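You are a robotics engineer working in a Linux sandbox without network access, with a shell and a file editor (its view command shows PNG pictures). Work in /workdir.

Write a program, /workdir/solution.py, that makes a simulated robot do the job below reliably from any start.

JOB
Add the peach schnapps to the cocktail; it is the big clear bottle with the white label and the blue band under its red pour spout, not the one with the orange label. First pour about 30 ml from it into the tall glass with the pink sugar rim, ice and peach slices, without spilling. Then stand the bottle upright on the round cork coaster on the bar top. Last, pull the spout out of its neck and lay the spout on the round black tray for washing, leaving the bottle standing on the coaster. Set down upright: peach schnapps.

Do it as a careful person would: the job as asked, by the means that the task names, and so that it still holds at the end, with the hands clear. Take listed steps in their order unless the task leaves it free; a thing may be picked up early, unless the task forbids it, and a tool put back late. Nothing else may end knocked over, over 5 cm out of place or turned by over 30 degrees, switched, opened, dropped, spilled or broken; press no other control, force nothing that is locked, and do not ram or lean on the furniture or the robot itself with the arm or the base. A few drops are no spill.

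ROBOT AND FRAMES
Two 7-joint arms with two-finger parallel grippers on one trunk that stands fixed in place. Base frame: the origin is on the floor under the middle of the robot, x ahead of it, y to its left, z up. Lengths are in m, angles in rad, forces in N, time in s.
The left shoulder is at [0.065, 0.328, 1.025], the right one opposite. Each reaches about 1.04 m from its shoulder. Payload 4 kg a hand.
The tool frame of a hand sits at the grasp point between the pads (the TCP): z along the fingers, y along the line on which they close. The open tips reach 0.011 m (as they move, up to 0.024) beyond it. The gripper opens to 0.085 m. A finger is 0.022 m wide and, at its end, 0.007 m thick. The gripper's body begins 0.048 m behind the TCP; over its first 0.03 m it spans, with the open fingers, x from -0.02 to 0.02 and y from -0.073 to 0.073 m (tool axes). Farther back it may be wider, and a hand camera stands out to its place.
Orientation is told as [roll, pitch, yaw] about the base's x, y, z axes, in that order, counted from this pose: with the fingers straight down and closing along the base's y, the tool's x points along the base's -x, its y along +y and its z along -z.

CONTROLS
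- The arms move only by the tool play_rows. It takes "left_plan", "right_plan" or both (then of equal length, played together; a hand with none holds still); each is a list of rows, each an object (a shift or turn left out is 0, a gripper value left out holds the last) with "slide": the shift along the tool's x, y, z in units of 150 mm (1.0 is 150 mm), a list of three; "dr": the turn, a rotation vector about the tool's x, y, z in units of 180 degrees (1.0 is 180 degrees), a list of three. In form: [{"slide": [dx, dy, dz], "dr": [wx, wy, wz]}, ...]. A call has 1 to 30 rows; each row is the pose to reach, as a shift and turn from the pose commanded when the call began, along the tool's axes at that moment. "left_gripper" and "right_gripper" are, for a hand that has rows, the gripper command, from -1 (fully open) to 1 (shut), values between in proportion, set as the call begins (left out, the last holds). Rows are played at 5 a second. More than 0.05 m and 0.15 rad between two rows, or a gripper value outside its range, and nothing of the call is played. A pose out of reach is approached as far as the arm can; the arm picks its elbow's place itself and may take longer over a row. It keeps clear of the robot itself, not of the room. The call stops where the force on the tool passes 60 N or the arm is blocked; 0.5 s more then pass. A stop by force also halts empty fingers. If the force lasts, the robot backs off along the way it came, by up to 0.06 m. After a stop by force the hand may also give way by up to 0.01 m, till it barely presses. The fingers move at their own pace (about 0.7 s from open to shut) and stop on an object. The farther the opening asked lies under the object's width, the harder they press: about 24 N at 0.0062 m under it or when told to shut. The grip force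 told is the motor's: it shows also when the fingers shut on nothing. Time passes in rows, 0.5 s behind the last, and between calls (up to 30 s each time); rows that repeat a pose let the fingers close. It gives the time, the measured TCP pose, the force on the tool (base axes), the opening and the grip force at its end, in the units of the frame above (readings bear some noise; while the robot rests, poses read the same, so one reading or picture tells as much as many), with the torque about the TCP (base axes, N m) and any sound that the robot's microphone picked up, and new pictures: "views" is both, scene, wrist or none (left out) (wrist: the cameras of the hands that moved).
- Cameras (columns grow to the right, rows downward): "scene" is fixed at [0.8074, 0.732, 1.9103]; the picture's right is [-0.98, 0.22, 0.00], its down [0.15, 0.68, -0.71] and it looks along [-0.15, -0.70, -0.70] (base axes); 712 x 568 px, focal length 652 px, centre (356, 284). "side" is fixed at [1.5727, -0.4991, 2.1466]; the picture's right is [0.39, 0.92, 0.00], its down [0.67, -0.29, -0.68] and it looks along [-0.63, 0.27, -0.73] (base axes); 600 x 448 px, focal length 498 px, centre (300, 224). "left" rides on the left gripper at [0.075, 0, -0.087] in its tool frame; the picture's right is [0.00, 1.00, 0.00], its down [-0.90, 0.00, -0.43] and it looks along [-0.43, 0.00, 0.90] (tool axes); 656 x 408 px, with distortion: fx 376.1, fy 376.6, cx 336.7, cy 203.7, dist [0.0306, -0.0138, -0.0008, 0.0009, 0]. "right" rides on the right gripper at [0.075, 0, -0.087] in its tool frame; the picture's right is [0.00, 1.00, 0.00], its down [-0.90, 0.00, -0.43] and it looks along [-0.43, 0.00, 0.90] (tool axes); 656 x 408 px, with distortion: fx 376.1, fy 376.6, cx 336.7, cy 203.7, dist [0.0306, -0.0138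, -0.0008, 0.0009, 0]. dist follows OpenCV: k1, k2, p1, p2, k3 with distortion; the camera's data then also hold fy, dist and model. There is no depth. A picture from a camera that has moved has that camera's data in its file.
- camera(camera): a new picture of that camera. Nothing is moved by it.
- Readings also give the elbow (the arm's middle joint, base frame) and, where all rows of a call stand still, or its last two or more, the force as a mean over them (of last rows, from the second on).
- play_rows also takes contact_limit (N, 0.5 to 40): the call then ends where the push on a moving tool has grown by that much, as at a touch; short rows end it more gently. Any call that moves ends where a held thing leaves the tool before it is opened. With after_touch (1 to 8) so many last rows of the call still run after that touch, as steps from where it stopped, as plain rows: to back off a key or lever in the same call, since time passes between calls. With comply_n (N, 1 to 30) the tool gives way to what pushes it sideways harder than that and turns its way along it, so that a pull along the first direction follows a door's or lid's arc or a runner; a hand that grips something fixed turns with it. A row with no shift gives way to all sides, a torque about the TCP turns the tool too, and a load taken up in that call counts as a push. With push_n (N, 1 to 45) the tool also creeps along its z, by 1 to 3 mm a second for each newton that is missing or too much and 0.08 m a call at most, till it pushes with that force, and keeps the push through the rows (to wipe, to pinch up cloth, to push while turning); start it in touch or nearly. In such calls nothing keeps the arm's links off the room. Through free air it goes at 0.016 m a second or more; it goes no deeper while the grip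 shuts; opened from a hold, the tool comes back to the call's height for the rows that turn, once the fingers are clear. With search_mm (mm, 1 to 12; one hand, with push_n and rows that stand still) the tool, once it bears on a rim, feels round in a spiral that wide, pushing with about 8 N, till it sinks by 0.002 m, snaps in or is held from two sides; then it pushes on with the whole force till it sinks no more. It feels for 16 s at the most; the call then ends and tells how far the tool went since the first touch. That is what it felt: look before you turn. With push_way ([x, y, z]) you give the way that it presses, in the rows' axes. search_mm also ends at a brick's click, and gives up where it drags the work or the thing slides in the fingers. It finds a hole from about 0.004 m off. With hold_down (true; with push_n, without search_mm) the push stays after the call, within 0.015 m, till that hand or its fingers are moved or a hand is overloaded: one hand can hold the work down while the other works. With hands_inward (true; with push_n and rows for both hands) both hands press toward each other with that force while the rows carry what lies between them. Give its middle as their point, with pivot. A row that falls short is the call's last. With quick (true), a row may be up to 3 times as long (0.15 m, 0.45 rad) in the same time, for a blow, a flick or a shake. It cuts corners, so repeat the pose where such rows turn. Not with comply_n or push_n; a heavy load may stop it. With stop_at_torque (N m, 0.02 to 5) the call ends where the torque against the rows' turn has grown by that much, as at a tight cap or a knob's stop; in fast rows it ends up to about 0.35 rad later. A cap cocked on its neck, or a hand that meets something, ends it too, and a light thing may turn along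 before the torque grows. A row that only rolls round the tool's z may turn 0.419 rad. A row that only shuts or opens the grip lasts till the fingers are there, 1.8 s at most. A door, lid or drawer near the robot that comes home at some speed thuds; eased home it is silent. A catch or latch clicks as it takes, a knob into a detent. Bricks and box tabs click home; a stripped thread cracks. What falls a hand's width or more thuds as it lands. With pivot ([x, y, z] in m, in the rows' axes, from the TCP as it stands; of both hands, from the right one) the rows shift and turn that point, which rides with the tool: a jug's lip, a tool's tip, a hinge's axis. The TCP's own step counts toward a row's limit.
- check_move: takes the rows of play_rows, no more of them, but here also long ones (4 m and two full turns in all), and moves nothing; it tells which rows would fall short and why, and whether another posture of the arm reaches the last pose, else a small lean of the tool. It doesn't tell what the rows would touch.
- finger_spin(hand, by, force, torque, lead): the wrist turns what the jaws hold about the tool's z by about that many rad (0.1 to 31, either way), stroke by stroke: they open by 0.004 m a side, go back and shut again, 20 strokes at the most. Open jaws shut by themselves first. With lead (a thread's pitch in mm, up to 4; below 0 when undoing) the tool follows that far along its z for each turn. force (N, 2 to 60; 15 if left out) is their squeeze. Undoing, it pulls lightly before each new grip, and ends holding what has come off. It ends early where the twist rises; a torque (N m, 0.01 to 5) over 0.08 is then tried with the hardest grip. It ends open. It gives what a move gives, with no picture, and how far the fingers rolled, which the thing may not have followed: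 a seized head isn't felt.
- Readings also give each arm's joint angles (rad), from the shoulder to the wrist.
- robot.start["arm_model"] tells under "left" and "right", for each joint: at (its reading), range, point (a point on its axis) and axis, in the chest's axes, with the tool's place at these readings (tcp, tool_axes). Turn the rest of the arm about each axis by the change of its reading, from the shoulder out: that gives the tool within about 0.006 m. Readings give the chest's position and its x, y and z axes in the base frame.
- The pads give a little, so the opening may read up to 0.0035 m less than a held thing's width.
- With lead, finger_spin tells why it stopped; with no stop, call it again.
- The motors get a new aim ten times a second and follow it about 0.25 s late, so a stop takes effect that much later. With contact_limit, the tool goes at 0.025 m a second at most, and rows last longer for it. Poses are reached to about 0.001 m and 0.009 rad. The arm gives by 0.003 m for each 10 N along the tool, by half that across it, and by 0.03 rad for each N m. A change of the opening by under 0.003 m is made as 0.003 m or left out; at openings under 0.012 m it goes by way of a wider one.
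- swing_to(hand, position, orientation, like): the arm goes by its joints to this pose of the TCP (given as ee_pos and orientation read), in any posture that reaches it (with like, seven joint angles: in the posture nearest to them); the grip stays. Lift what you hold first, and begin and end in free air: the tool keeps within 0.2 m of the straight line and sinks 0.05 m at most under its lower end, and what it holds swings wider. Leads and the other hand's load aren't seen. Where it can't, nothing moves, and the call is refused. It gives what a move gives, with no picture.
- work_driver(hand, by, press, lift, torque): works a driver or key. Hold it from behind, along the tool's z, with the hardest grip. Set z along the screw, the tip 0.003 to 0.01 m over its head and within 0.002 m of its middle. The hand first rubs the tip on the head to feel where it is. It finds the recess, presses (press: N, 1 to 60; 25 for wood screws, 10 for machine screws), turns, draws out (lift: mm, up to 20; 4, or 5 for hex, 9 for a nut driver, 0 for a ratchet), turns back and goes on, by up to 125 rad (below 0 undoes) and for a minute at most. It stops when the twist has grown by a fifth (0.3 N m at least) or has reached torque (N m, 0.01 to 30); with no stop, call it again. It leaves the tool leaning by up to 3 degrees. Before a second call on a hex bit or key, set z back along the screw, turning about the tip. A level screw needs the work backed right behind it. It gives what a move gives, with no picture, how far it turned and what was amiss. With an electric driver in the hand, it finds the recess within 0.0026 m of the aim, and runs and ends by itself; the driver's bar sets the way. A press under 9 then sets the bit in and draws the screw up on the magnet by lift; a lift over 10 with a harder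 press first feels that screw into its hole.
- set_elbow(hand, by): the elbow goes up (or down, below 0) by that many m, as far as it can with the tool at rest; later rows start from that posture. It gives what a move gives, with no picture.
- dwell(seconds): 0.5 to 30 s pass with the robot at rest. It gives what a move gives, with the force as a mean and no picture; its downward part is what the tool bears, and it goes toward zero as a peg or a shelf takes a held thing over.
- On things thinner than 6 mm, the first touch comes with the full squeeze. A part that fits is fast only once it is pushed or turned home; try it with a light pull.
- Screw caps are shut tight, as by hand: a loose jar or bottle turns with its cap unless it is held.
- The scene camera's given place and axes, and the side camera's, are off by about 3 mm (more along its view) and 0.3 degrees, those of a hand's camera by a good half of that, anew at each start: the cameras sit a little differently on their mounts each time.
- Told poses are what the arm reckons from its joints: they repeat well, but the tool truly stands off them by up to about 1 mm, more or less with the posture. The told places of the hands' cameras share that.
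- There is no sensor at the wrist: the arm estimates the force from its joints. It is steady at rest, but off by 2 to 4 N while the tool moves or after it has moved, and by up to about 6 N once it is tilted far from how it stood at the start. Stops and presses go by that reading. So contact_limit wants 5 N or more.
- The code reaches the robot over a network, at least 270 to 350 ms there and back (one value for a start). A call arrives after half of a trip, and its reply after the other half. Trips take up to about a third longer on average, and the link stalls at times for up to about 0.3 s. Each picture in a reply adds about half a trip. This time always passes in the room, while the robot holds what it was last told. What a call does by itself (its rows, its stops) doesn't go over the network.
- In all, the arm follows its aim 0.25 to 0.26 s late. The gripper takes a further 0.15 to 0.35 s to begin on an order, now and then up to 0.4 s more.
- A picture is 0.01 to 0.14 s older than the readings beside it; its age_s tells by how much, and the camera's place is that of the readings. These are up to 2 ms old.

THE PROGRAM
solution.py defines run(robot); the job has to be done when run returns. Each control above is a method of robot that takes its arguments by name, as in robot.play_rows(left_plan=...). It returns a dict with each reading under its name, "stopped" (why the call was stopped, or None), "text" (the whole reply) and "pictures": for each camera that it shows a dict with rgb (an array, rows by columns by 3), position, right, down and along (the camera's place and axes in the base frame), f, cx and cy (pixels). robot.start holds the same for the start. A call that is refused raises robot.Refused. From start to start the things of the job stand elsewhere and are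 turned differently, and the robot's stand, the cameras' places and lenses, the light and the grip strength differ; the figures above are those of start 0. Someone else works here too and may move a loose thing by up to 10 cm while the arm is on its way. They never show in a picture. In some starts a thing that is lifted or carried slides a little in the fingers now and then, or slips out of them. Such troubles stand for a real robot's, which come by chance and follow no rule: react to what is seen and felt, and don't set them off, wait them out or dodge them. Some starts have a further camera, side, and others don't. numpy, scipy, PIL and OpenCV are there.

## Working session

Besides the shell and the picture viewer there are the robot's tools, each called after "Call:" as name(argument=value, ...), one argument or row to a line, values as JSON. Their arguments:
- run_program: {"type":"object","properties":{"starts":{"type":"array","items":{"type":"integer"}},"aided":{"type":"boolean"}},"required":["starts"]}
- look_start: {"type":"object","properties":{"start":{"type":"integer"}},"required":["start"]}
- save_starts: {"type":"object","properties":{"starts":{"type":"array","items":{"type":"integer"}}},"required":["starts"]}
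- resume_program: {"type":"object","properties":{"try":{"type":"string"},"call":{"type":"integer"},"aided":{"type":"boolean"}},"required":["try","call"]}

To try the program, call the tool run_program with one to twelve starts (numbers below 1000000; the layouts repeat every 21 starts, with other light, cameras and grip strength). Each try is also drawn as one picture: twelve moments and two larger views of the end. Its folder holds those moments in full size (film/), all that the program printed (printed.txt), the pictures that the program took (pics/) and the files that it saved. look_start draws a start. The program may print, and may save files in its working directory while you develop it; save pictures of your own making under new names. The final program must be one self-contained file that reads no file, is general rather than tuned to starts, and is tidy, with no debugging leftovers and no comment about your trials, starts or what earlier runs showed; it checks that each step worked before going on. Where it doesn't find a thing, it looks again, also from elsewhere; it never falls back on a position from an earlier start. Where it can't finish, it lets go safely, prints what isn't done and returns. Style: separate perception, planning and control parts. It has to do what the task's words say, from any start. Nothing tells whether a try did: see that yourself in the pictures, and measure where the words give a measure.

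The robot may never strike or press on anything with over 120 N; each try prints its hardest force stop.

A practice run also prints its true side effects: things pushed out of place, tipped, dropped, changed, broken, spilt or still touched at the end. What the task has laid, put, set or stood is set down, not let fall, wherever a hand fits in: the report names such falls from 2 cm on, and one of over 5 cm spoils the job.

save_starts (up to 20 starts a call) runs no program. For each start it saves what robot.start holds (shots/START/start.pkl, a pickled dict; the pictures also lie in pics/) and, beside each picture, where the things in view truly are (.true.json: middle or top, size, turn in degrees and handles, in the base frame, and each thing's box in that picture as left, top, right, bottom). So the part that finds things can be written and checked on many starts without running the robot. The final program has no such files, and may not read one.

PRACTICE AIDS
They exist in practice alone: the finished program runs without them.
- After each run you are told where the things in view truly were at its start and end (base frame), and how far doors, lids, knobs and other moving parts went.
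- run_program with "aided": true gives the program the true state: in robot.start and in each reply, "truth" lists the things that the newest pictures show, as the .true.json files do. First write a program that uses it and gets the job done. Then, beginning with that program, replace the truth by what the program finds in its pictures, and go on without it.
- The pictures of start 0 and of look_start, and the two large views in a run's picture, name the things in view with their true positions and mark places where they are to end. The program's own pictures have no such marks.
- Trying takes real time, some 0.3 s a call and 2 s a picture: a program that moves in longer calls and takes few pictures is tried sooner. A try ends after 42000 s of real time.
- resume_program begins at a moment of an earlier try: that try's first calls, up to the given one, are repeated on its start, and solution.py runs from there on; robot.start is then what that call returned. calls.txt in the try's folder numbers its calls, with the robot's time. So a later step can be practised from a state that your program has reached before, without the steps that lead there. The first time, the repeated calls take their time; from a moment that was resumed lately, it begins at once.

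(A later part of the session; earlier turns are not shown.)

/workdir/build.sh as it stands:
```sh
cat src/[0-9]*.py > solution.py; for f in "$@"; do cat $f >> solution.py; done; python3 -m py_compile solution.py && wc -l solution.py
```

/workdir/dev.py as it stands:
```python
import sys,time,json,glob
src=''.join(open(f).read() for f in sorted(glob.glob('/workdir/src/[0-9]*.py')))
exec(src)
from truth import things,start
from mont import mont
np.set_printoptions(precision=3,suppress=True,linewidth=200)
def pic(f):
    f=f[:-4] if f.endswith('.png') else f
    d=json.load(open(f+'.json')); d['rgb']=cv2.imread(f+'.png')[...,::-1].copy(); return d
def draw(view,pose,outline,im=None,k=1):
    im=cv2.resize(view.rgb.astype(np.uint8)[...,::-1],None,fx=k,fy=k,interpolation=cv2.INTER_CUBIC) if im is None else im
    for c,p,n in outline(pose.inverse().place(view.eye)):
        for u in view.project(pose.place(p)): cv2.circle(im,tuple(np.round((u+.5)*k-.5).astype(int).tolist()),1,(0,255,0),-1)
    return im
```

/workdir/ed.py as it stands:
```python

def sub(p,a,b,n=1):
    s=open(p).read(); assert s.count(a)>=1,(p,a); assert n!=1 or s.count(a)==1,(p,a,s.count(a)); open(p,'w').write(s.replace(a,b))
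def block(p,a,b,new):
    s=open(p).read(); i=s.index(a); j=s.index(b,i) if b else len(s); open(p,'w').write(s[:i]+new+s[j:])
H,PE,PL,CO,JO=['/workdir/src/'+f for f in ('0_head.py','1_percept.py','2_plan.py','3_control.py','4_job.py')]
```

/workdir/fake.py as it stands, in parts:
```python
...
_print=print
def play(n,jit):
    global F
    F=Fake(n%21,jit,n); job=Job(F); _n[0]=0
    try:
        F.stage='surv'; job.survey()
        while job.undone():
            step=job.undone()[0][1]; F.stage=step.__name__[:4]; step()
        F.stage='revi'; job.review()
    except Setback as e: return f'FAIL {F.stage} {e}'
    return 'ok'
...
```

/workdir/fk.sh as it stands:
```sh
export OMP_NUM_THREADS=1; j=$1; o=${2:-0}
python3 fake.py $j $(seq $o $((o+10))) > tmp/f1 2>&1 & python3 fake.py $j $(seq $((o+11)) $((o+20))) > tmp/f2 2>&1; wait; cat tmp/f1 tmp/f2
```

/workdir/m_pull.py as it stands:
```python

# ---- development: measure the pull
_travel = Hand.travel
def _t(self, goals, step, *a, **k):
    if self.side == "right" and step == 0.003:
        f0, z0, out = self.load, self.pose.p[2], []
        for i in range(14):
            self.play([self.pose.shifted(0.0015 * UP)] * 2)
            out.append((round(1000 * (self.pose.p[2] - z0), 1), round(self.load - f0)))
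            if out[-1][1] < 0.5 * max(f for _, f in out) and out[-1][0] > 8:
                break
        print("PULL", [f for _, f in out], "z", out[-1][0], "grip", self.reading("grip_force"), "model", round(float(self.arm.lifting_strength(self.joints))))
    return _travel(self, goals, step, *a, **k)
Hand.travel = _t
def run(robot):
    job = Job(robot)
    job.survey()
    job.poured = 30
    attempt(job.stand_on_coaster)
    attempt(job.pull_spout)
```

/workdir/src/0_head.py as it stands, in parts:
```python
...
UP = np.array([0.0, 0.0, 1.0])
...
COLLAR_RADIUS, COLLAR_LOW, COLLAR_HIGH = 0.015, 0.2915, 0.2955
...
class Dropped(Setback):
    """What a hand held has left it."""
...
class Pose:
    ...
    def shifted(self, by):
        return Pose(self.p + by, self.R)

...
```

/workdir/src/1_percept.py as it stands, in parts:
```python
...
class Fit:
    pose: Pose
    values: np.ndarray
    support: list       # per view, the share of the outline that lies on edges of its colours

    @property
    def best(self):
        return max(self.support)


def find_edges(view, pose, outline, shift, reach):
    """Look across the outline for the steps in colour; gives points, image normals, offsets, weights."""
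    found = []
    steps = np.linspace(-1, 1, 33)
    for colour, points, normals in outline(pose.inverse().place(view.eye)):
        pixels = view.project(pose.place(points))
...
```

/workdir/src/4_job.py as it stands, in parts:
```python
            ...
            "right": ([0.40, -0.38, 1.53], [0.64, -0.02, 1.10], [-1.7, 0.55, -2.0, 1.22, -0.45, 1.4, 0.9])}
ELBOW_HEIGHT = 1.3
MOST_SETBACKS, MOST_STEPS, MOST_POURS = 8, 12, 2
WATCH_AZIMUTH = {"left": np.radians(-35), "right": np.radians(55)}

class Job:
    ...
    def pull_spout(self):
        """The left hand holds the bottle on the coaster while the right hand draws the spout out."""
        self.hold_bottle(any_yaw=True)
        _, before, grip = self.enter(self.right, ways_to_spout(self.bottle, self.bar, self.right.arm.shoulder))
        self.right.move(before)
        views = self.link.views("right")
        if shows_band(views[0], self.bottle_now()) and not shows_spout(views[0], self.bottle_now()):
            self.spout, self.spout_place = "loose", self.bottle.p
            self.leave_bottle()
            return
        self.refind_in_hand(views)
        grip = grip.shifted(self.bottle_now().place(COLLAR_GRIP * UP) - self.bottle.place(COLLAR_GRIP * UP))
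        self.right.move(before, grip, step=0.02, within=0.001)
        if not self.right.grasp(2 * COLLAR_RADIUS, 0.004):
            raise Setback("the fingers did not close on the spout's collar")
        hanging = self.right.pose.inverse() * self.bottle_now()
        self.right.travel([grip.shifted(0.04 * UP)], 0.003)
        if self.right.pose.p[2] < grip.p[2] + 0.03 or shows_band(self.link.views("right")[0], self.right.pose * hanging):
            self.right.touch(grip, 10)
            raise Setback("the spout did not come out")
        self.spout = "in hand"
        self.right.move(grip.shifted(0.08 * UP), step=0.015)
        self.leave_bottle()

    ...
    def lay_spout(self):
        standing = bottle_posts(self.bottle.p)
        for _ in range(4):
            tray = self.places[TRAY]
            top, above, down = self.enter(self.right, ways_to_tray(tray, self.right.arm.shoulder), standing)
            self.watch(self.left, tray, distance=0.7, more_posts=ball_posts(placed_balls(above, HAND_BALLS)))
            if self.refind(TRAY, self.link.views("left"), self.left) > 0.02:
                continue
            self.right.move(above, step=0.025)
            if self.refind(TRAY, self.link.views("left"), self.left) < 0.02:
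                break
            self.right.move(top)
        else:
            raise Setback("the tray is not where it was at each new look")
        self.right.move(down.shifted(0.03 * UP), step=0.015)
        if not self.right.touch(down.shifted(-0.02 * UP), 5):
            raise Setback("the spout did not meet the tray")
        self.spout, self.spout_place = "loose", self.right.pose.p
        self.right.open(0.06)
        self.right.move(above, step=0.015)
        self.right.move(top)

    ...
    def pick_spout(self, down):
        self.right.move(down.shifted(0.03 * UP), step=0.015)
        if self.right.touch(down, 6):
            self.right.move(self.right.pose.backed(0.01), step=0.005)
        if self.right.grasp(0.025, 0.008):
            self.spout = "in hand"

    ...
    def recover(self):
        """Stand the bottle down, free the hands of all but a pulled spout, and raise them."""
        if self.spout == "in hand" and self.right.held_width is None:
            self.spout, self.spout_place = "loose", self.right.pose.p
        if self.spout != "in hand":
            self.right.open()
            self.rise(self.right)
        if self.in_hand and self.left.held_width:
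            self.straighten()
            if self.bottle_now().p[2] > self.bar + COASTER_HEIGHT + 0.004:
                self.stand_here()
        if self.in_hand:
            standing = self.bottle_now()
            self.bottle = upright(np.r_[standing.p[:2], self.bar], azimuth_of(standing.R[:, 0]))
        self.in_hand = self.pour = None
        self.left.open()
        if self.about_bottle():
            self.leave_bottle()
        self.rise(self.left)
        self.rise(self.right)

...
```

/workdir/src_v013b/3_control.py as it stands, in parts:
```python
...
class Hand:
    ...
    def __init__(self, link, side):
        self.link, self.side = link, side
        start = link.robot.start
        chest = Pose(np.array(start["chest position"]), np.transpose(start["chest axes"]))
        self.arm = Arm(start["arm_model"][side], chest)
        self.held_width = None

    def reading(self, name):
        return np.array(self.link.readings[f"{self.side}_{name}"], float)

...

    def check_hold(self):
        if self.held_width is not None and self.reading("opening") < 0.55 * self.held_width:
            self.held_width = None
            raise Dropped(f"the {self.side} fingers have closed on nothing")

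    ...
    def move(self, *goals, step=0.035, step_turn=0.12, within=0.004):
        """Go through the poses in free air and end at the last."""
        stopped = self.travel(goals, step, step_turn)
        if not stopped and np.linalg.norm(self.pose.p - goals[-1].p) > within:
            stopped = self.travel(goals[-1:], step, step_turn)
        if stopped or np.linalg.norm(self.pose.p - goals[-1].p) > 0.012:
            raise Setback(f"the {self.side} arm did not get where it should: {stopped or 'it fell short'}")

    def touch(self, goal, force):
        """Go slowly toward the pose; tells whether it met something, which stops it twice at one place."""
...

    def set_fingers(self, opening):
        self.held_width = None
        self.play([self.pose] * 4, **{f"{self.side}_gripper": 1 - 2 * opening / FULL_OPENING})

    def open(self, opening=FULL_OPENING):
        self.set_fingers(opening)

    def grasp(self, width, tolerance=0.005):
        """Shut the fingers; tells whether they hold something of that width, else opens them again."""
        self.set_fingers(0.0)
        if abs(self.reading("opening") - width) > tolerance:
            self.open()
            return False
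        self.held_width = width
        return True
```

```bash
cd /workdir && ls runs/019_start146 runs/019_start146/pics runs/019_start146/film; cat runs/019_start146/printed.txt; tail -32 runs/019_start146/log.txt | cut -c1-200
```

```text
runs/019_start146:
calls.txt
film
film.png
log.pkl
log.txt
pics
printed.txt
solution.py

runs/019_start146/film:
00_0s.png
01_22s.png
02_26s.png
03_42s.png
04_54s.png
05_66s.png
06_72s.png
07_80s.png
08_95s.png
09_108s.png
10_114s.png
11_126s.png

runs/019_start146/pics:
000_left.json
000_left.png
000_right.json
000_right.png
000_scene.json
000_scene.png
000_side.json
000_side.png
008_left.json
008_left.png
009_right.json
009_right.png
010_scene.json
010_scene.png
016_left.json
016_left.png
017_right.json
017_right.png
020_left.json
020_left.png
021_right.json
021_right.png
023_left.json
023_left.png
024_right.json
024_right.png
031_right.json
031_right.png
041_right.json
041_right.png
048_right.json
048_right.png
049_right.json
049_right.png
050_scene.json
050_scene.png
051_side.json
051_side.png
058_right.json
058_right.png
081_right.json
081_right.png
PULL [2, 8, 12, 14, 16, 16, 18, 18, 19, 20, 21, 22, 23, 24] z 8.4 grip 24.7 model 29
42 play_ l 1 t 81.8 [0.688, 0.1753, 1.0737] q [-2.01, -0.84, -2.22, 2.04, -0.66, -0.8, -0.24] e 1.3 F [1.0, -2.9, 1.7] o 0.0852 0.0   
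43 play_ l 4 t 83.8 [0.6879, 0.1754, 1.0737] q [-2.01, -0.84, -2.22, 2.04, -0.66, -0.8, -0.24] e 1.3 F [0.6, -2.8, 1.4] o 0.0764 24.5   
44 swing r 0 t 89.6 [0.6193, 0.061, 1.4053] q [-0.48, 0.59, -1.42, 1.38, -0.54, 0.17, 1.12] e 1.3781 F [1.4, -3.3, 0.8] o 0.0852 0.1  [-0.48, 0.59, -1.42, 1.38, -0.54, 0.18, 1.12] 
45 play_ r 1 t 90.6 [0.6188, 0.06, 1.4055] q [-0.48, 0.6, -1.43, 1.38, -0.54, 0.18, 1.12] e 1.3769 F [1.5, -2.4, 1.3] o 0.0852 0.0   
46 play_ r 5 t 92.5 [0.6186, 0.0616, 1.2475] q [-0.48, 0.99, -1.61, 1.74, -0.3, -0.23, 1.28] e 1.2601 F [0.2, -3.2, 2.9] o 0.0852 0.1   
47 cam right
  > shows_band True
  > shows_spout True
  > fit_held_bottle [-0.1216, 0.0, 0.0002] axis [1.0, -0.0, -0.0017] spout [-0.0009, -0.864, -0.5035]
48 play_ r 8 t 95.5 [0.687, 0.1721, 1.2472] q [-0.12, 0.99, -1.37, 1.36, -0.31, -0.14, 1.26] e 1.2601 F [-0.5, -2.8, 1.5] o 0.0852 0.0   
49 play_ r 1 t 96.5 [0.6849, 0.1714, 1.2488] q [-0.12, 1.0, -1.38, 1.37, -0.3, -0.17, 1.27] e 1.259 F [0.6, -2.3, -0.5] o 0.0852 0.1   
50 play_ r 4 t 99.1 [0.685, 0.1717, 1.2484] q [-0.12, 1.0, -1.39, 1.38, -0.29, -0.17, 1.27] e 1.2571 F [0.5, -1.4, 0.9] o 0.03 25.0   
51 play_ r 2 t 100.3 [0.6852, 0.1715, 1.2484] q [-0.12, 1.0, -1.38, 1.37, -0.3, -0.17, 1.27] e 1.2571 F [0.5, -1.0, -1.3] o 0.03 24.9   
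52 play_ r 2 t 101.6 [0.6858, 0.1717, 1.2484] q [-0.12, 1.0, -1.38, 1.37, -0.3, -0.17, 1.26] e 1.258 F [0.8, -1.2, -7.6] o 0.03 24.8   
53 play_ r 2 t 102.8 [0.686, 0.172, 1.2493] q [-0.12, 1.0, -1.38, 1.37, -0.3, -0.16, 1.26] e 1.2591 F [0.3, -2.1, -11.4] o 0.03 25.0   
54 play_ r 2 t 104.0 [0.6859, 0.1719, 1.2505] q [-0.12, 0.99, -1.38, 1.37, -0.3, -0.16, 1.26] e 1.2601 F [0.1, -2.5, -13.6] o 0.03 24.7   
55 play_ r 2 t 105.2 [0.6863, 0.1719, 1.2509] q [-0.12, 0.99, -1.37, 1.36, -0.3, -0.16, 1.26] e 1.2621 F [-0.6, -2.3, -14.9] o 0.03 24.9   
56 play_ r 2 t 106.4 [0.6863, 0.1716, 1.2513] q [-0.12, 0.99, -1.37, 1.36, -0.3, -0.16, 1.26] e 1.2621 F [-0.9, -2.2, -15.5] o 0.03 25.0   
57 play_ r 2 t 107.7 [0.6865, 0.1712, 1.252] q [-0.12, 0.98, -1.37, 1.36, -0.31, -0.15, 1.26] e 1.263 F [-1.1, -2.0, -16.7] o 0.03 24.9   
58 play_ r 2 t 108.9 [0.6865, 0.1712, 1.2525] q [-0.12, 0.98, -1.36, 1.36, -0.31, -0.15, 1.25] e 1.265 F [-1.3, -1.8, -17.3] o 0.03 24.2   
59 play_ r 2 t 110.2 [0.6869, 0.1717, 1.2532] q [-0.12, 0.98, -1.36, 1.36, -0.31, -0.14, 1.25] e 1.2659 F [-0.9, -2.2, -18.2] o 0.03 24.9   
60 play_ r 2 t 111.4 [0.6872, 0.1713, 1.2541] q [-0.12, 0.97, -1.36, 1.35, -0.32, -0.14, 1.25] e 1.267 F [-0.8, -1.5, -18.9] o 0.03 24.6   
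61 play_ r 2 t 112.7 [0.687, 0.1714, 1.2548] q [-0.12, 0.97, -1.35, 1.35, -0.32, -0.14, 1.25] e 1.268 F [-0.4, -1.4, -19.8] o 0.03 25.0   
62 play_ r 2 t 113.9 [0.6872, 0.1711, 1.2555] q [-0.12, 0.97, -1.35, 1.35, -0.32, -0.14, 1.25] e 1.2688 F [-0.1, -0.6, -20.8] o 0.03 24.8   
63 play_ r 2 t 115.2 [0.6868, 0.1715, 1.2563] q [-0.12, 0.96, -1.35, 1.35, -0.32, -0.13, 1.24] e 1.27 F [-0.2, -0.7, -22.0] o 0.03 24.5   
64 play_ r 2 t 116.4 [0.6871, 0.1718, 1.2568] q [-0.12, 0.96, -1.34, 1.35, -0.32, -0.13, 1.24] e 1.271 F [-0.8, -0.6, -22.7] o 0.03 24.7   
65 play_ r 11 t 119.4 [0.6845, 0.1718, 1.3019] q [-0.1, 0.88, -1.3, 1.28, -0.36, -0.06, 1.21] e 1.2971 F [2.6, -2.0, 0.6] o 0.0172 24.7   
66 cam right
  > shows_band False
67 play_ r 2 t 121.1 [0.6858, 0.1713, 1.3267] q [-0.07, 0.82, -1.23, 1.21, -0.4, 0.02, 1.16] e 1.318 F [0.1, -2.4, 0.6] o 0.0172 25.1   
68 play_ l 4 t 124.4 [0.6878, 0.175, 1.0715] q [-2.01, -0.85, -2.22, 2.05, -0.66, -0.8, -0.24] e 1.298 F [2.2, -1.6, 1.8] o 0.0852 0.1   
69 play_ l 4 t 126.1 [0.6091, 0.1622, 1.0741] q [-1.8, -0.8, -2.17, 2.22, -0.78, -0.86, -0.21] e 1.3141 F [0.7, -1.5, 0.2] o 0.0852 0.0   
```

```bash
cd /workdir
for d in runs/01[2-9]_*; do echo -n "$(basename $d | sed 's/_start/:/') $(grep -o 'o 0.0[23][0-9]* [0-9.]*' $d/log.txt 2>/dev/null | tail -1 | cut -d' ' -f2,3); "; done; echo; cat runs/019_*/printed.txt | cut -c1-120; python3 - <<'E'
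from PIL import Image
a=Image.open('runs/019_start146/pics/081_right.png').convert('RGB')
import glob
b=Image.open(sorted(glob.glob('runs/019_start104/pics/*right.png'))[-1]).convert('RGB')
o=Image.new('RGB',(a.width*2,a.height)); o.paste(a,(0,0)); o.paste(b,(a.width,0)); o.save('tmp/o.png')
E
```

```text
012:42 0.0297 23.4; 012:43 0.0292 36.6; 012:44 0.0296 38.5; 012:45 0.0295 32.9; 012:46 0.0294 44.7; 012:47 0.0299 32.6; 012:48 0.0296 27.0; 012:49 0.0297 40.6; 012:50 0.0297 32.4; 012:51 0.0296 31.8; 013:52 0.0287 36.7; 013:53 0.0287 36.0; 013:54 0.0296 22.7; 013:55 0.0296 32.5; 013:56 0.0295 40.8; 013:57 0.0296 42.8; 013:58 0.0289 38.6; 013:59 0.0297 23.3; 013:60 0.0297 39.8; 013:61 0.0296 37.8; 013:62 0.0296 20.8; 013:69 0.0296 39.8; 014:63 0.0288 34.1; 014:72 0.0296 41.8; 014:75 0.0296 25.9; 014:76 0.0296 31.8; 014:78 0.0296 20.9; 014:80 0.0295 42.9; 014:81 0.0296 43.2; 014:82 0.0295 36.8; 014:83 0.0296 34.0; 014:97 0.0289 41.2; 015:10 0.0299 26.9; 015:14 0.0223 1.2; 015:2 0.0299 41.6; 015:3 0.0294 29.9; 015:4 0.03 24.4; 016:10 0.0287 26.9; 016:14 0.0296 34.8; 016:2 0.0299 41.3; 016:3 0.0294 29.2; 016:4 0.0296 25.5; 016:5 0.0267 28.5; 017:10 0.0304 26.6; 017:4 0.0304 24.5; 017:63 0.0305 34.2; 017:76 0.0304 31.5; 017:80 0.0295 43.2; 018:1 0.0221 1.4; 018:11 0.0296 41.6; 018:16 0.0296 23.6; 018:19 0.0296 30.6; 018:6 0.0296 22.7; 018:7 0.0296 29.0; 019:104 0.03 24.8; 019:125 0.0295 44.8; 019:146 0.03 24.7; 019:167 0.03 21.7; 019:188 0.0301 35.0; 019:209 0.03 28.1; 019:230 0.0296 38.8; 019:251 0.0296 42.8; 
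PULL [2, 6, 12, 15, 17, 17, 18, 20, 22, 21, 23, 24, 25, 25] z 8.3 grip 25.1 model 28
PULL [3, 9, 12, 13, -1, 0] z 8.8 grip 44.8 model 30
PULL [2, 8, 12, 14, 16, 16, 18, 18, 19, 20, 21, 22, 23, 24] z 8.4 grip 24.7 model 29
PULL [3, 8, 13, 15, 15, 17, 17, 18, 1] z 12.5 grip 21.2 model 30
PULL [2, 4, 7, 9, 12, 16, 0] z 10.4 grip 34.7 model 29
PULL [2, 8, 13, -1, 0, -1] z 9.0 grip 28.0 model 29
PULL [2, 8, 13, 14, 16, 16, 18, 18, 7] z 9.2 grip 38.5 model 28
PULL [4, 10, 13, 14, 15, 16, 17, 18, 18, 20, 22, 22, 23, -1] z 18.8 grip 42.6 model 28
```

View /workdir/tmp/o.png

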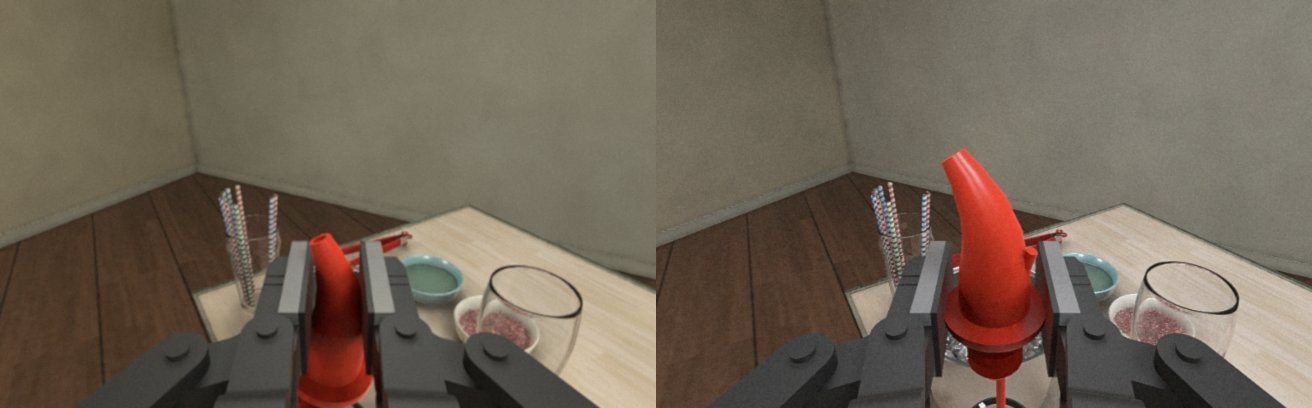

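```bash
cd /workdir && python3 - <<'E'
from ed import *
sub(CO,"        self.held_width = None\n\n    def reading","        self.least_opening = None       # under which the fingers have lost what they hold\n\n    def reading")
block(CO,"    def check_hold(self):","    def play(",'''    @property
    def holds(self):
        return self.least_opening is not None

    def check_hold(self):
        if self.holds and self.reading("opening") < self.least_opening:
            self.least_opening = None
            raise Dropped(f"the {self.side} fingers have closed on nothing")

''')
sub(CO,"    def set_fingers(self, opening):\n        self.held_width = None","    def set_fingers(self, opening):\n        self.least_opening = None")
block(CO,"    def grasp(self",None,'''    def grasp(self, width, tolerance=0.005, slimmest=None):
        """Shut the fingers; tells whether they hold something of that width, else opens them again.

        slimmest is the least width at which they still hold it, should it slide between them.
        """
        self.set_fingers(0.0)
        if abs(self.reading("opening") - width) > tolerance:
            self.open()
            return False
        self.least_opening = slimmest or 0.55 * width
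        return True
''')
sub(JO,"self.right.grasp(2 * COLLAR_RADIUS, 0.004)","self.right.grasp(2 * COLLAR_RADIUS, 0.004, SLIMMEST_SPOUT)")
sub(JO,"self.right.grasp(0.025, 0.008)","self.right.grasp(0.025, 0.008, SLIMMEST_SPOUT)")
sub(JO,'self.right.held_width is None','not self.right.holds')
sub(JO,'self.in_hand and self.left.held_width','self.in_hand and self.left.holds')
sub(JO,'''        self.right.move(down.shifted(0.03 * UP), step=0.015)
        if not self.right.touch(down.shifted(-0.02 * UP), 5):''','''        hangs_by_collar = self.right.reading("opening") > 2 * COLLAR_RADIUS - 0.004
        if hangs_by_collar:
            self.right.move(down.shifted(0.03 * UP), step=0.015)
        if not self.right.touch(down.shifted(-0.02 * UP), 5):''')
sub(JO,"ELBOW_HEIGHT = 1.3\n","ELBOW_HEIGHT = 1.3\nSLIMMEST_SPOUT = 0.004\n")
E
grep -n held_width src/*.py fake.py m_*.py dev_tail.py; bash build.sh dev_tail.py && bash fk.sh 0 0 | grep -v "^The level" | cut -c1-110 | tail -45
```

```text
m_drop.py:18:    self.right.held_width = None
1739 solution.py
0 ok n-99 b-64 p-55 b-60 F51 pitch43 {'elbl': (-0.006, 'pour')} T183 cpu3
1 ok n-94 n-94 b-59 p-55 b-69 F61 pitch51 {'elbl': (0.019, 'pour')} T188 cpu3
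2 ok b-15 p-45 b-49 F44 pitch36 {} T171 cpu3
3 ok n-84 b-69 p-55 b-70 F59 pitch43 {'GV': (0.021, 'pour')} T179 cpu3
4 ok n-99 b-39 p-55 b-70 F53 pitch52 {} T183 cpu3
5 ok n-64 b-39 p-65 b-70 F67 pitch36 {'GV': (0.022, 'pour')} T176 cpu3
6 ok n-26 b-65 p-55 b-59 F50 pitch44 {} T179 cpu3
7 ok n-69 b-49 p-55 b-70 F54 pitch35 {} T176 cpu3
8 ok b-39 p-55 b-70 F57 pitch20 {} T166 cpu3
9 ok n-74 n-74 b-54 p-55 b-9 F57 pitch36 {} T185 cpu3
10 ok n-99 b-39 p-45 b-69 F59 pitch44 {} T175 cpu3
11 ok n-98 b-54 p-55 b-70 F53 pitch44 {} T183 cpu3
12 ok b-30 p-45 b-90 F54 pitch52 {} T173 cpu2
13 ok n24 n24 b-5 p-55 b-90 F59 pitch52 {'GV': (0.022, 'pour')} T186 cpu3
14 ok b-39 p-45 b-80 F61 pitch59 {} T167 cpu2
15 ok b-64 p-55 b-59 F38 pitch52 {} T171 cpu2
16 ok b-64 p-55 b-59 F53 pitch52 {} T164 cpu2
17 ok n-89 b-39 p-55 b-90 F54 pitch59 {'GV': (0.02, 'pour')} T179 cpu2
18 ok b4 p-55 b-69 F59 pitch52 {} T164 cpu2
19 ok n-64 n-69 b-54 p-75 b-69 F53 pitch52 {'GV': (0.02, 'pour')} T189 cpu3
20 ok n-8 b-40 p-14 b9 F29 pitch43 {'easel': (0.011, 'lay_')} T183 cpu3
```

Call:
run_program(
  starts=[146,104],
)

```text
start 146: the program ran to its end; ended at 356 s after 199 calls; force stops 0; side effects: none; picture: runs/020_start146/film.png
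truly, at the start (base frame, m): peach schnapps bottle middle [0.509, -0.128, 1.091], turned 82.0 degrees; sugar-rimmed glass middle [0.744, -0.012, 1.058], turned 90.0 degrees; coaster middle [0.69, 0.175, 0.948], turned 34.0 degrees; round tray middle [0.99, -0.023, 0.957], turned -179.0 degrees; pour spout middle [0.509, -0.128, 1.252], turned 82.0 degrees; peach vodka bottle middle [0.76, -0.368, 1.088], turned 114.0 degrees; pour spout middle [0.76, -0.368, 1.246], turned 114.0 degrees; ice cube middle [0.772, 0.412, 0.995], turned 94.0 degrees; ice cube middle [0.785, 0.366, 1.001], turned 48.0 degrees
truly, at the end (base frame, m): peach schnapps bottle middle [0.684, 0.184, 1.097], turned 119.0 degrees; sugar-rimmed glass middle [0.744, -0.012, 1.058], turned 90.0 degrees; coaster middle [0.691, 0.176, 0.948], turned 35.0 degrees; round tray middle [0.99, -0.023, 0.957], turned -179.0 degrees; ice cube middle [0.737, 0.001, 1.166], turned 97.0 degrees; ice cube middle [0.724, -0.007, 1.14], turned 84.0 degrees; ice cube middle [0.751, -0.026, 1.138], turned 88.0 degrees; ice cube middle [0.754, 0.003, 1.138], turned 84.0 degrees; pour spout middle [0.76, -0.368, 1.246], turned 114.0 degrees; ice cube middle [0.785, 0.366, 1.001], turned 48.0 degrees; ice cube middle [0.835, 0.36, 1.012], turned 84.0 degrees; ice cube middle [0.811, 0.353, 0.992], turned 108.0 degrees; plain tall glass middle [0.93, 0.235, 1.058], turned 90.0 degrees; ice cube middle [0.872, 0.356, 1.015], turned 123.0 degrees; ice cube middle [0.772, 0.412, 0.995], turned 94.0 degrees
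truly, parts that move: scored flap turns from 0 (shut) to 80 (open) degrees: 0 at the start, 0 to 0 on the way, 0 at the end; ring pull turns from 0 (shut) to 85 (open) degrees: -0 at the start, -0 to -0 on the way, -0 at the end
The level has sunk by about 39 ml.
Setback: the right fingers have closed on nothing.
Setback: the right fingers have closed on nothing.
Setback: the right fingers have closed on nothing.
Done: the schnapps is poured, the bottle stands on the coaster, the spout lies on the tray.

start 104: the program ran to its end; ended at 178 s after 93 calls; force stops 0; side effects: none; picture: runs/020_start104/film.png
truly, at the start (base frame, m): peach schnapps bottle middle [0.509, -0.128, 1.091], turned 82.0 degrees; sugar-rimmed glass middle [0.744, -0.012, 1.058], turned 90.0 degrees; coaster middle [0.69, 0.175, 0.948], turned 34.0 degrees; round tray middle [0.99, -0.023, 0.957], turned -179.0 degrees; pour spout middle [0.509, -0.128, 1.252], turned 82.0 degrees; peach vodka bottle middle [0.76, -0.368, 1.088], turned 114.0 degrees; pour spout middle [0.76, -0.368, 1.246], turned 114.0 degrees; ice cube middle [0.772, 0.412, 0.995], turned 94.0 degrees; ice cube middle [0.785, 0.366, 1.001], turned 48.0 degrees; ice cube middle [0.781, 0.38, 0.976], turned 106.0 degrees
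truly, at the end (base frame, m): peach schnapps bottle middle [0.689, 0.168, 1.097], turned 114.0 degrees; sugar-rimmed glass middle [0.744, -0.012, 1.058], turned 90.0 degrees; coaster middle [0.69, 0.174, 0.948], turned 35.0 degrees; round tray middle [0.99, -0.023, 0.957], turned -178.0 degrees; ice cube middle [0.737, 0.001, 1.166], turned 97.0 degrees; ice cube middle [0.724, -0.007, 1.139], turned 84.0 degrees; ice cube middle [0.751, -0.026, 1.138], turned 88.0 degrees; ice cube middle [0.754, 0.003, 1.138], turned 84.0 degrees; pour spout middle [0.76, -0.368, 1.246], turned 114.0 degrees
truly, parts that move: scored flap turns from 0 (shut) to 80 (open) degrees: 0 at the start, 0 to 0 on the way, 0 at the end; ring pull turns from 0 (shut) to 85 (open) degrees: -0 at the start, -0 to -0 on the way, -0 at the end
The level has sunk by about 30 ml.
Done: the schnapps is poured, the bottle stands on the coaster, the spout lies on the tray.
```

```bash
cd /workdir && python3 - <<'E'
import re
L=open('runs/020_start146/log.txt').read().split('\n')
i=[k for k,l in enumerate(L) if 'shows_spout' in l][0]
for l in L[i-3:]:
    l=re.sub(r' q \[[^\]]*\] e [0-9.]*','',l)
    if l.startswith('  >') and not any(k in l for k in('shows','track_b','lying')): continue
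    if 'cam' in l: continue
    print(l[:125])
E
```

```text
66 play_ r 5 t 125.7 [0.6191, 0.0607, 1.2474] F [2.0, -2.5, 3.0] o 0.0852 0.1   
  > shows_band True
  > shows_spout True
68 play_ r 8 t 128.6 [0.6867, 0.1712, 1.2484] F [2.3, -2.5, 1.0] o 0.0852 0.2   
69 play_ r 4 t 131.2 [0.686, 0.1712, 1.2492] F [0.7, -2.7, 1.2] o 0.03 24.8   
70 play_ r 14 t 134.9 [0.6875, 0.1705, 1.2884] F [1.2, -2.8, -9.9] o 0.0156 24.9   
  > shows_band False
72 play_ r 3 t 137.4 [0.6852, 0.1714, 1.3264] F [1.5, -2.0, 1.0] o 0.0 19.7 stopped in row 3 (right hand): the held thing lef
73 play_ r 4 t 140.0 [0.6849, 0.1717, 1.3255] F [1.9, -1.9, 1.5] o 0.0848 0.1   
74 play_ r 4 t 141.7 [0.6843, 0.1715, 1.407] F [0.9, -2.2, 2.0] o 0.0848 0.1   
75 play_ l 4 t 143.8 [0.688, 0.1753, 1.0721] F [-0.1, -1.6, 0.9] o 0.0852 0.1   
76 play_ l 4 t 145.4 [0.688, 0.1752, 1.072] F [0.0, -1.5, 0.9] o 0.0852 0.1   
77 play_ l 4 t 147.1 [0.6094, 0.1617, 1.0718] F [1.4, -2.7, 1.5] o 0.0852 0.2   
78 play_ l 11 t 150.2 [0.5149, 0.1897, 1.4065] F [1.5, -2.5, 0.8] o 0.0852 0.0   
  > shows_spout False
  > shows_spout True
  > shows_spout True
  > shows_spout True
83 play_ r 5 t 154.1 [0.6207, -0.0094, 1.3832] F [-0.5, -0.9, 0.4] o 0.0848 0.0   
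84 swing l 0 t 160.4 [0.5886, 0.2585, 1.4059] F [2.3, -1.8, 1.0] o 0.0852 0.2  [-1.43, 0.74, -1.97, 1.66, -0.12, 0.28, 0.78] 
85 set_e l 0 t 163.4 [0.5888, 0.2583, 1.406] F [2.5, -2.4, 1.4] o 0.0852 0.0   
86 play_ l 1 t 164.6 [0.5888, 0.2582, 1.4057] F [2.8, -2.4, 0.4] o 0.0852 0.0   
87 play_ l 5 t 166.4 [0.5882, 0.2576, 1.2377] F [1.5, -2.6, 0.2] o 0.0852 0.1   
90 play_ l 5 t 169.4 [0.6517, 0.2079, 1.2032] F [1.6, -2.3, -0.6] o 0.0852 0.0   
93 play_ l 3 t 172.2 [0.6887, 0.1767, 1.2041] F [1.3, -1.3, 0.2] o 0.0852 0.1   
96 play_ l 1 t 174.4 [0.6885, 0.177, 1.2041] F [1.3, -1.2, 0.2] o 0.0852 0.1   
97 play_ l 27 t 180.8 [0.6883, 0.1771, 1.072] F [1.8, -2.6, -0.2] o 0.0852 0.0   
98 play_ l 4 t 182.8 [0.6875, 0.1765, 1.0722] F [1.6, -2.6, -0.6] o 0.0764 24.9   
99 swing r 0 t 186.7 [0.6188, 0.0615, 1.4061] F [1.7, -3.4, 1.5] o 0.0848 0.1  [-0.47, 0.59, -1.42, 1.38, -0.54, 0.18, 1.12] 
100 play_ r 1 t 187.7 [0.6194, 0.063, 1.4049] F [0.6, -2.9, 2.3] o 0.0848 0.1   
101 play_ r 5 t 189.6 [0.6182, 0.0621, 1.2472] F [0.4, -2.6, 0.5] o 0.0848 0.0   
  > shows_band True
  > shows_spout True
103 play_ r 8 t 192.6 [0.6877, 0.1733, 1.2467] F [0.0, -4.7, 1.1] o 0.0848 0.0   
104 play_ r 1 t 193.6 [0.6861, 0.1728, 1.248] F [0.4, -4.6, 0.6] o 0.0848 0.1   
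105 play_ r 4 t 196.0 [0.6857, 0.1731, 1.2481] F [-0.3, -4.5, 0.6] o 0.03 24.7   
106 play_ r 14 t 199.7 [0.6876, 0.1723, 1.2881] F [1.5, -3.9, -8.3] o 0.0156 25.0   
  > shows_band False
108 play_ r 3 t 202.2 [0.6848, 0.1736, 1.3256] F [1.0, -2.7, 1.2] o 0.0 16.2 stopped in row 3 (right hand): the held thing le
109 play_ r 4 t 204.9 [0.6848, 0.1737, 1.3254] F [0.8, -2.8, 1.2] o 0.0852 0.1   
110 play_ r 4 t 206.5 [0.685, 0.1727, 1.4054] F [-1.2, -0.3, 0.0] o 0.0852 0.2   
111 play_ l 4 t 208.5 [0.6872, 0.1766, 1.0709] F [0.4, -1.9, -0.5] o 0.0852 0.0   
112 play_ l 4 t 210.1 [0.6872, 0.1767, 1.0708] F [0.4, -1.9, -0.5] o 0.0852 0.0   
113 play_ l 5 t 212.0 [0.6258, 0.2278, 1.0717] F [1.8, -2.6, -0.4] o 0.0852 0.0   
114 play_ l 11 t 215.8 [0.5507, 0.2912, 1.4044] F [-0.2, -1.9, -0.4] o 0.0852 0.0   
  > shows_spout False
  > shows_spout True
  > shows_spout True
  > shows_spout True
119 play_ r 5 t 219.5 [0.5747, 0.0166, 1.3827] F [1.0, -1.1, 0.1] o 0.0852 0.0   
120 swing l 0 t 222.0 [0.5881, 0.2605, 1.4049] F [1.5, -3.0, -0.1] o 0.0852 0.0  [-1.44, 0.74, -1.97, 1.66, -0.13, 0.29, 0.79
121 play_ l 1 t 223.1 [0.5877, 0.2606, 1.4063] F [1.8, -3.7, 1.0] o 0.0852 0.0   
122 play_ l 5 t 225.1 [0.5874, 0.2598, 1.2378] F [1.1, -3.0, 1.3] o 0.0852 0.1   
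125 play_ l 5 t 228.2 [0.6488, 0.2115, 1.2032] F [0.4, -2.3, 1.5] o 0.0852 0.1   
128 play_ l 3 t 230.8 [0.6855, 0.1793, 1.2047] F [0.4, -3.6, 1.8] o 0.0852 0.1   
131 play_ l 1 t 233.0 [0.6859, 0.1801, 1.2033] F [0.0, -3.6, 1.2] o 0.0852 0.0   
132 play_ l 27 t 239.2 [0.6856, 0.1792, 1.0735] F [1.2, -2.3, -0.3] o 0.0852 0.0   
133 play_ l 4 t 241.2 [0.6853, 0.1792, 1.0737] F [2.3, -4.6, -0.5] o 0.0764 24.1   
134 swing r 0 t 244.2 [0.617, 0.0645, 1.4056] F [1.5, -0.2, -0.4] o 0.0852 0.0  [-0.47, 0.59, -1.42, 1.38, -0.54, 0.18, 1.12]
135 play_ r 1 t 245.2 [0.6163, 0.0658, 1.4055] F [1.4, -1.1, -0.3] o 0.0852 0.0   
136 play_ r 5 t 247.2 [0.6169, 0.0645, 1.2471] F [0.9, -3.8, 1.7] o 0.0852 0.1   
  > shows_band True
  > shows_spout True
138 play_ r 8 t 250.2 [0.6836, 0.1761, 1.2469] F [1.1, -2.8, 1.0] o 0.0852 0.0   
139 play_ r 4 t 252.6 [0.6825, 0.1763, 1.2473] F [0.0, -2.3, 1.1] o 0.03 24.9   
140 play_ r 14 t 256.2 [0.6864, 0.1756, 1.2843] F [2.8, -4.0, -13.8] o 0.0168 24.9   
  > shows_band False
142 play_ r 3 t 258.0 [0.681, 0.1768, 1.3251] F [0.3, -1.2, 1.4] o 0.0 19.9 stopped in row 3 (right hand): the held thing lef
143 play_ r 4 t 260.6 [0.6813, 0.1765, 1.3251] F [0.9, -2.3, 1.6] o 0.0852 0.0   
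144 play_ r 4 t 262.2 [0.6807, 0.1767, 1.4059] F [0.7, -1.8, 1.1] o 0.0852 0.0   
145 play_ l 4 t 264.2 [0.6848, 0.181, 1.0728] F [0.5, -2.9, 0.7] o 0.0852 0.0   
146 play_ l 4 t 265.9 [0.6848, 0.181, 1.0728] F [0.5, -2.9, 0.7] o 0.0852 0.1   
147 play_ l 5 t 267.8 [0.6234, 0.2315, 1.0724] F [1.6, -2.3, -0.5] o 0.0852 0.1   
148 play_ l 11 t 271.3 [0.5469, 0.2962, 1.4055] F [1.5, -1.3, -1.4] o 0.0852 0.0   
  > shows_spout False
  > shows_spout True
  > shows_spout True
  > shows_spout True
153 play_ r 5 t 275.3 [0.5715, 0.0206, 1.3826] F [0.4, -1.2, 0.9] o 0.0852 0.1   
154 swing l 0 t 276.9 [0.5847, 0.2656, 1.405] F [2.1, -2.4, 0.3] o 0.0852 0.1  [-1.45, 0.75, -1.98, 1.66, -0.12, 0.29, 0.79] 
155 play_ l 1 t 278.1 [0.5846, 0.2645, 1.406] F [2.6, -2.6, 0.5] o 0.0852 0.0   
156 play_ l 5 t 280.0 [0.5854, 0.2653, 1.2377] F [2.2, -1.7, 1.1] o 0.0852 0.0   
159 play_ l 5 t 283.0 [0.6445, 0.2158, 1.2036] F [0.8, -2.1, -0.3] o 0.0852 0.1   
162 play_ l 3 t 285.5 [0.6818, 0.184, 1.204] F [1.6, -3.1, 1.3] o 0.0852 0.0   
165 play_ l 1 t 287.7 [0.6816, 0.1834, 1.2039] F [1.7, -2.9, 1.3] o 0.0852 0.0   
166 play_ l 27 t 293.9 [0.6821, 0.1843, 1.0732] F [1.9, -2.2, 1.3] o 0.0852 0.1   
167 play_ l 4 t 295.9 [0.6818, 0.184, 1.0735] F [1.2, -4.6, 0.5] o 0.076 25.4   
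168 swing r 0 t 298.8 [0.6144, 0.0686, 1.4054] F [0.4, -2.5, -1.0] o 0.0852 0.0  [-0.46, 0.59, -1.42, 1.38, -0.54, 0.18, 1.12
169 play_ r 1 t 299.9 [0.613, 0.0683, 1.4052] F [2.5, -1.2, 0.7] o 0.0852 0.1   
170 play_ r 5 t 301.8 [0.6137, 0.0682, 1.2479] F [0.0, -1.9, 2.3] o 0.0852 0.1   
  > shows_band True
  > shows_spout True
172 play_ r 8 t 304.7 [0.682, 0.1821, 1.2464] F [-0.2, -3.5, -0.8] o 0.0852 0.2   
173 play_ r 1 t 305.9 [0.6802, 0.181, 1.2479] F [0.4, -2.1, -0.4] o 0.0852 0.0   
174 play_ r 4 t 308.6 [0.6804, 0.1811, 1.2476] F [0.5, -1.2, 0.3] o 0.0296 24.7   
175 play_ r 14 t 312.2 [0.6813, 0.1812, 1.2869] F [1.5, -1.2, -0.4] o 0.0296 24.8   
  > shows_band False
177 play_ r 3 t 314.1 [0.6805, 0.1819, 1.3276] F [2.4, -1.5, -1.7] o 0.0296 24.7   
178 play_ l 4 t 317.4 [0.6827, 0.185, 1.0718] F [1.5, -1.9, 1.8] o 0.0852 0.0   
179 play_ l 4 t 319.8 [0.6215, 0.2354, 1.0733] F [0.7, -2.7, 0.6] o 0.0852 0.1   
180 play_ r 4 t 322.2 [0.6811, 0.1821, 1.4043] F [1.4, -3.6, 1.0] o 0.0296 25.2   
181 swing r 0 t 326.1 [0.7361, -0.1998, 1.405] F [1.3, -0.1, 0.0] o 0.0296 24.6  [-0.3, 0.33, -0.49, 0.96, -0.35, 0.79, 0.52]
182 play_ r 1 t 327.9 [0.7353, -0.2008, 1.4063] F [0.2, -1.0, -1.1] o 0.0296 24.8   
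183 play_ l 11 t 331.1 [0.6215, 0.2339, 1.4056] F [2.6, -2.5, -0.5] o 0.0852 0.1   
184 play_ l 4 t 332.8 [0.6614, 0.2099, 1.3773] F [1.4, -1.7, -0.1] o 0.0852 0.0   
186 play_ r 17 t 337.5 [0.8975, -0.1103, 1.0492] F [0.1, -2.1, -1.4] o 0.0296 24.8   
188 play_ r 4 t 339.6 [0.9118, -0.1066, 1.0035] F [0.5, -1.2, -0.2] o 0.0296 25.0   
189 play_ r 10 t 342.2 [0.9111, -0.1055, 0.973] F [1.3, 0.3, 0.0] o 0.0296 24.8 stopped in row 9 (right hand): the force on t
190 play_ r 4 t 343.7 [0.9117, -0.1055, 0.9717] F [-0.5, 0.1, 1.1] o 0.0296 25.0 stopped in row 4 (right hand): the force on 
191 play_ r 4 t 345.9 [0.9118, -0.1054, 0.9722] F [-0.9, -0.2, 1.0] o 0.0604 0.1   
192 play_ r 6 t 348.1 [0.8989, -0.1126, 1.0481] F [0.3, -0.5, 0.2] o 0.0604 0.1   
193 play_ r 12 t 351.3 [0.7373, -0.2003, 1.4054] F [-0.6, -1.7, 0.2] o 0.0604 0.0   
  > shows_spout False
  > shows_spout False
  > shows_spout False
  > shows_spout False
  > find_lying_spout [0.9359, -0.0939, 0.9621] -154
198 play_ r 6 t 355.5 [0.5235, -0.0414, 1.3709] F [-0.5, -3.2, 0.0] o 0.0604 0.0   
  > track_band [0.682, 0.1822, 0.9512]
```

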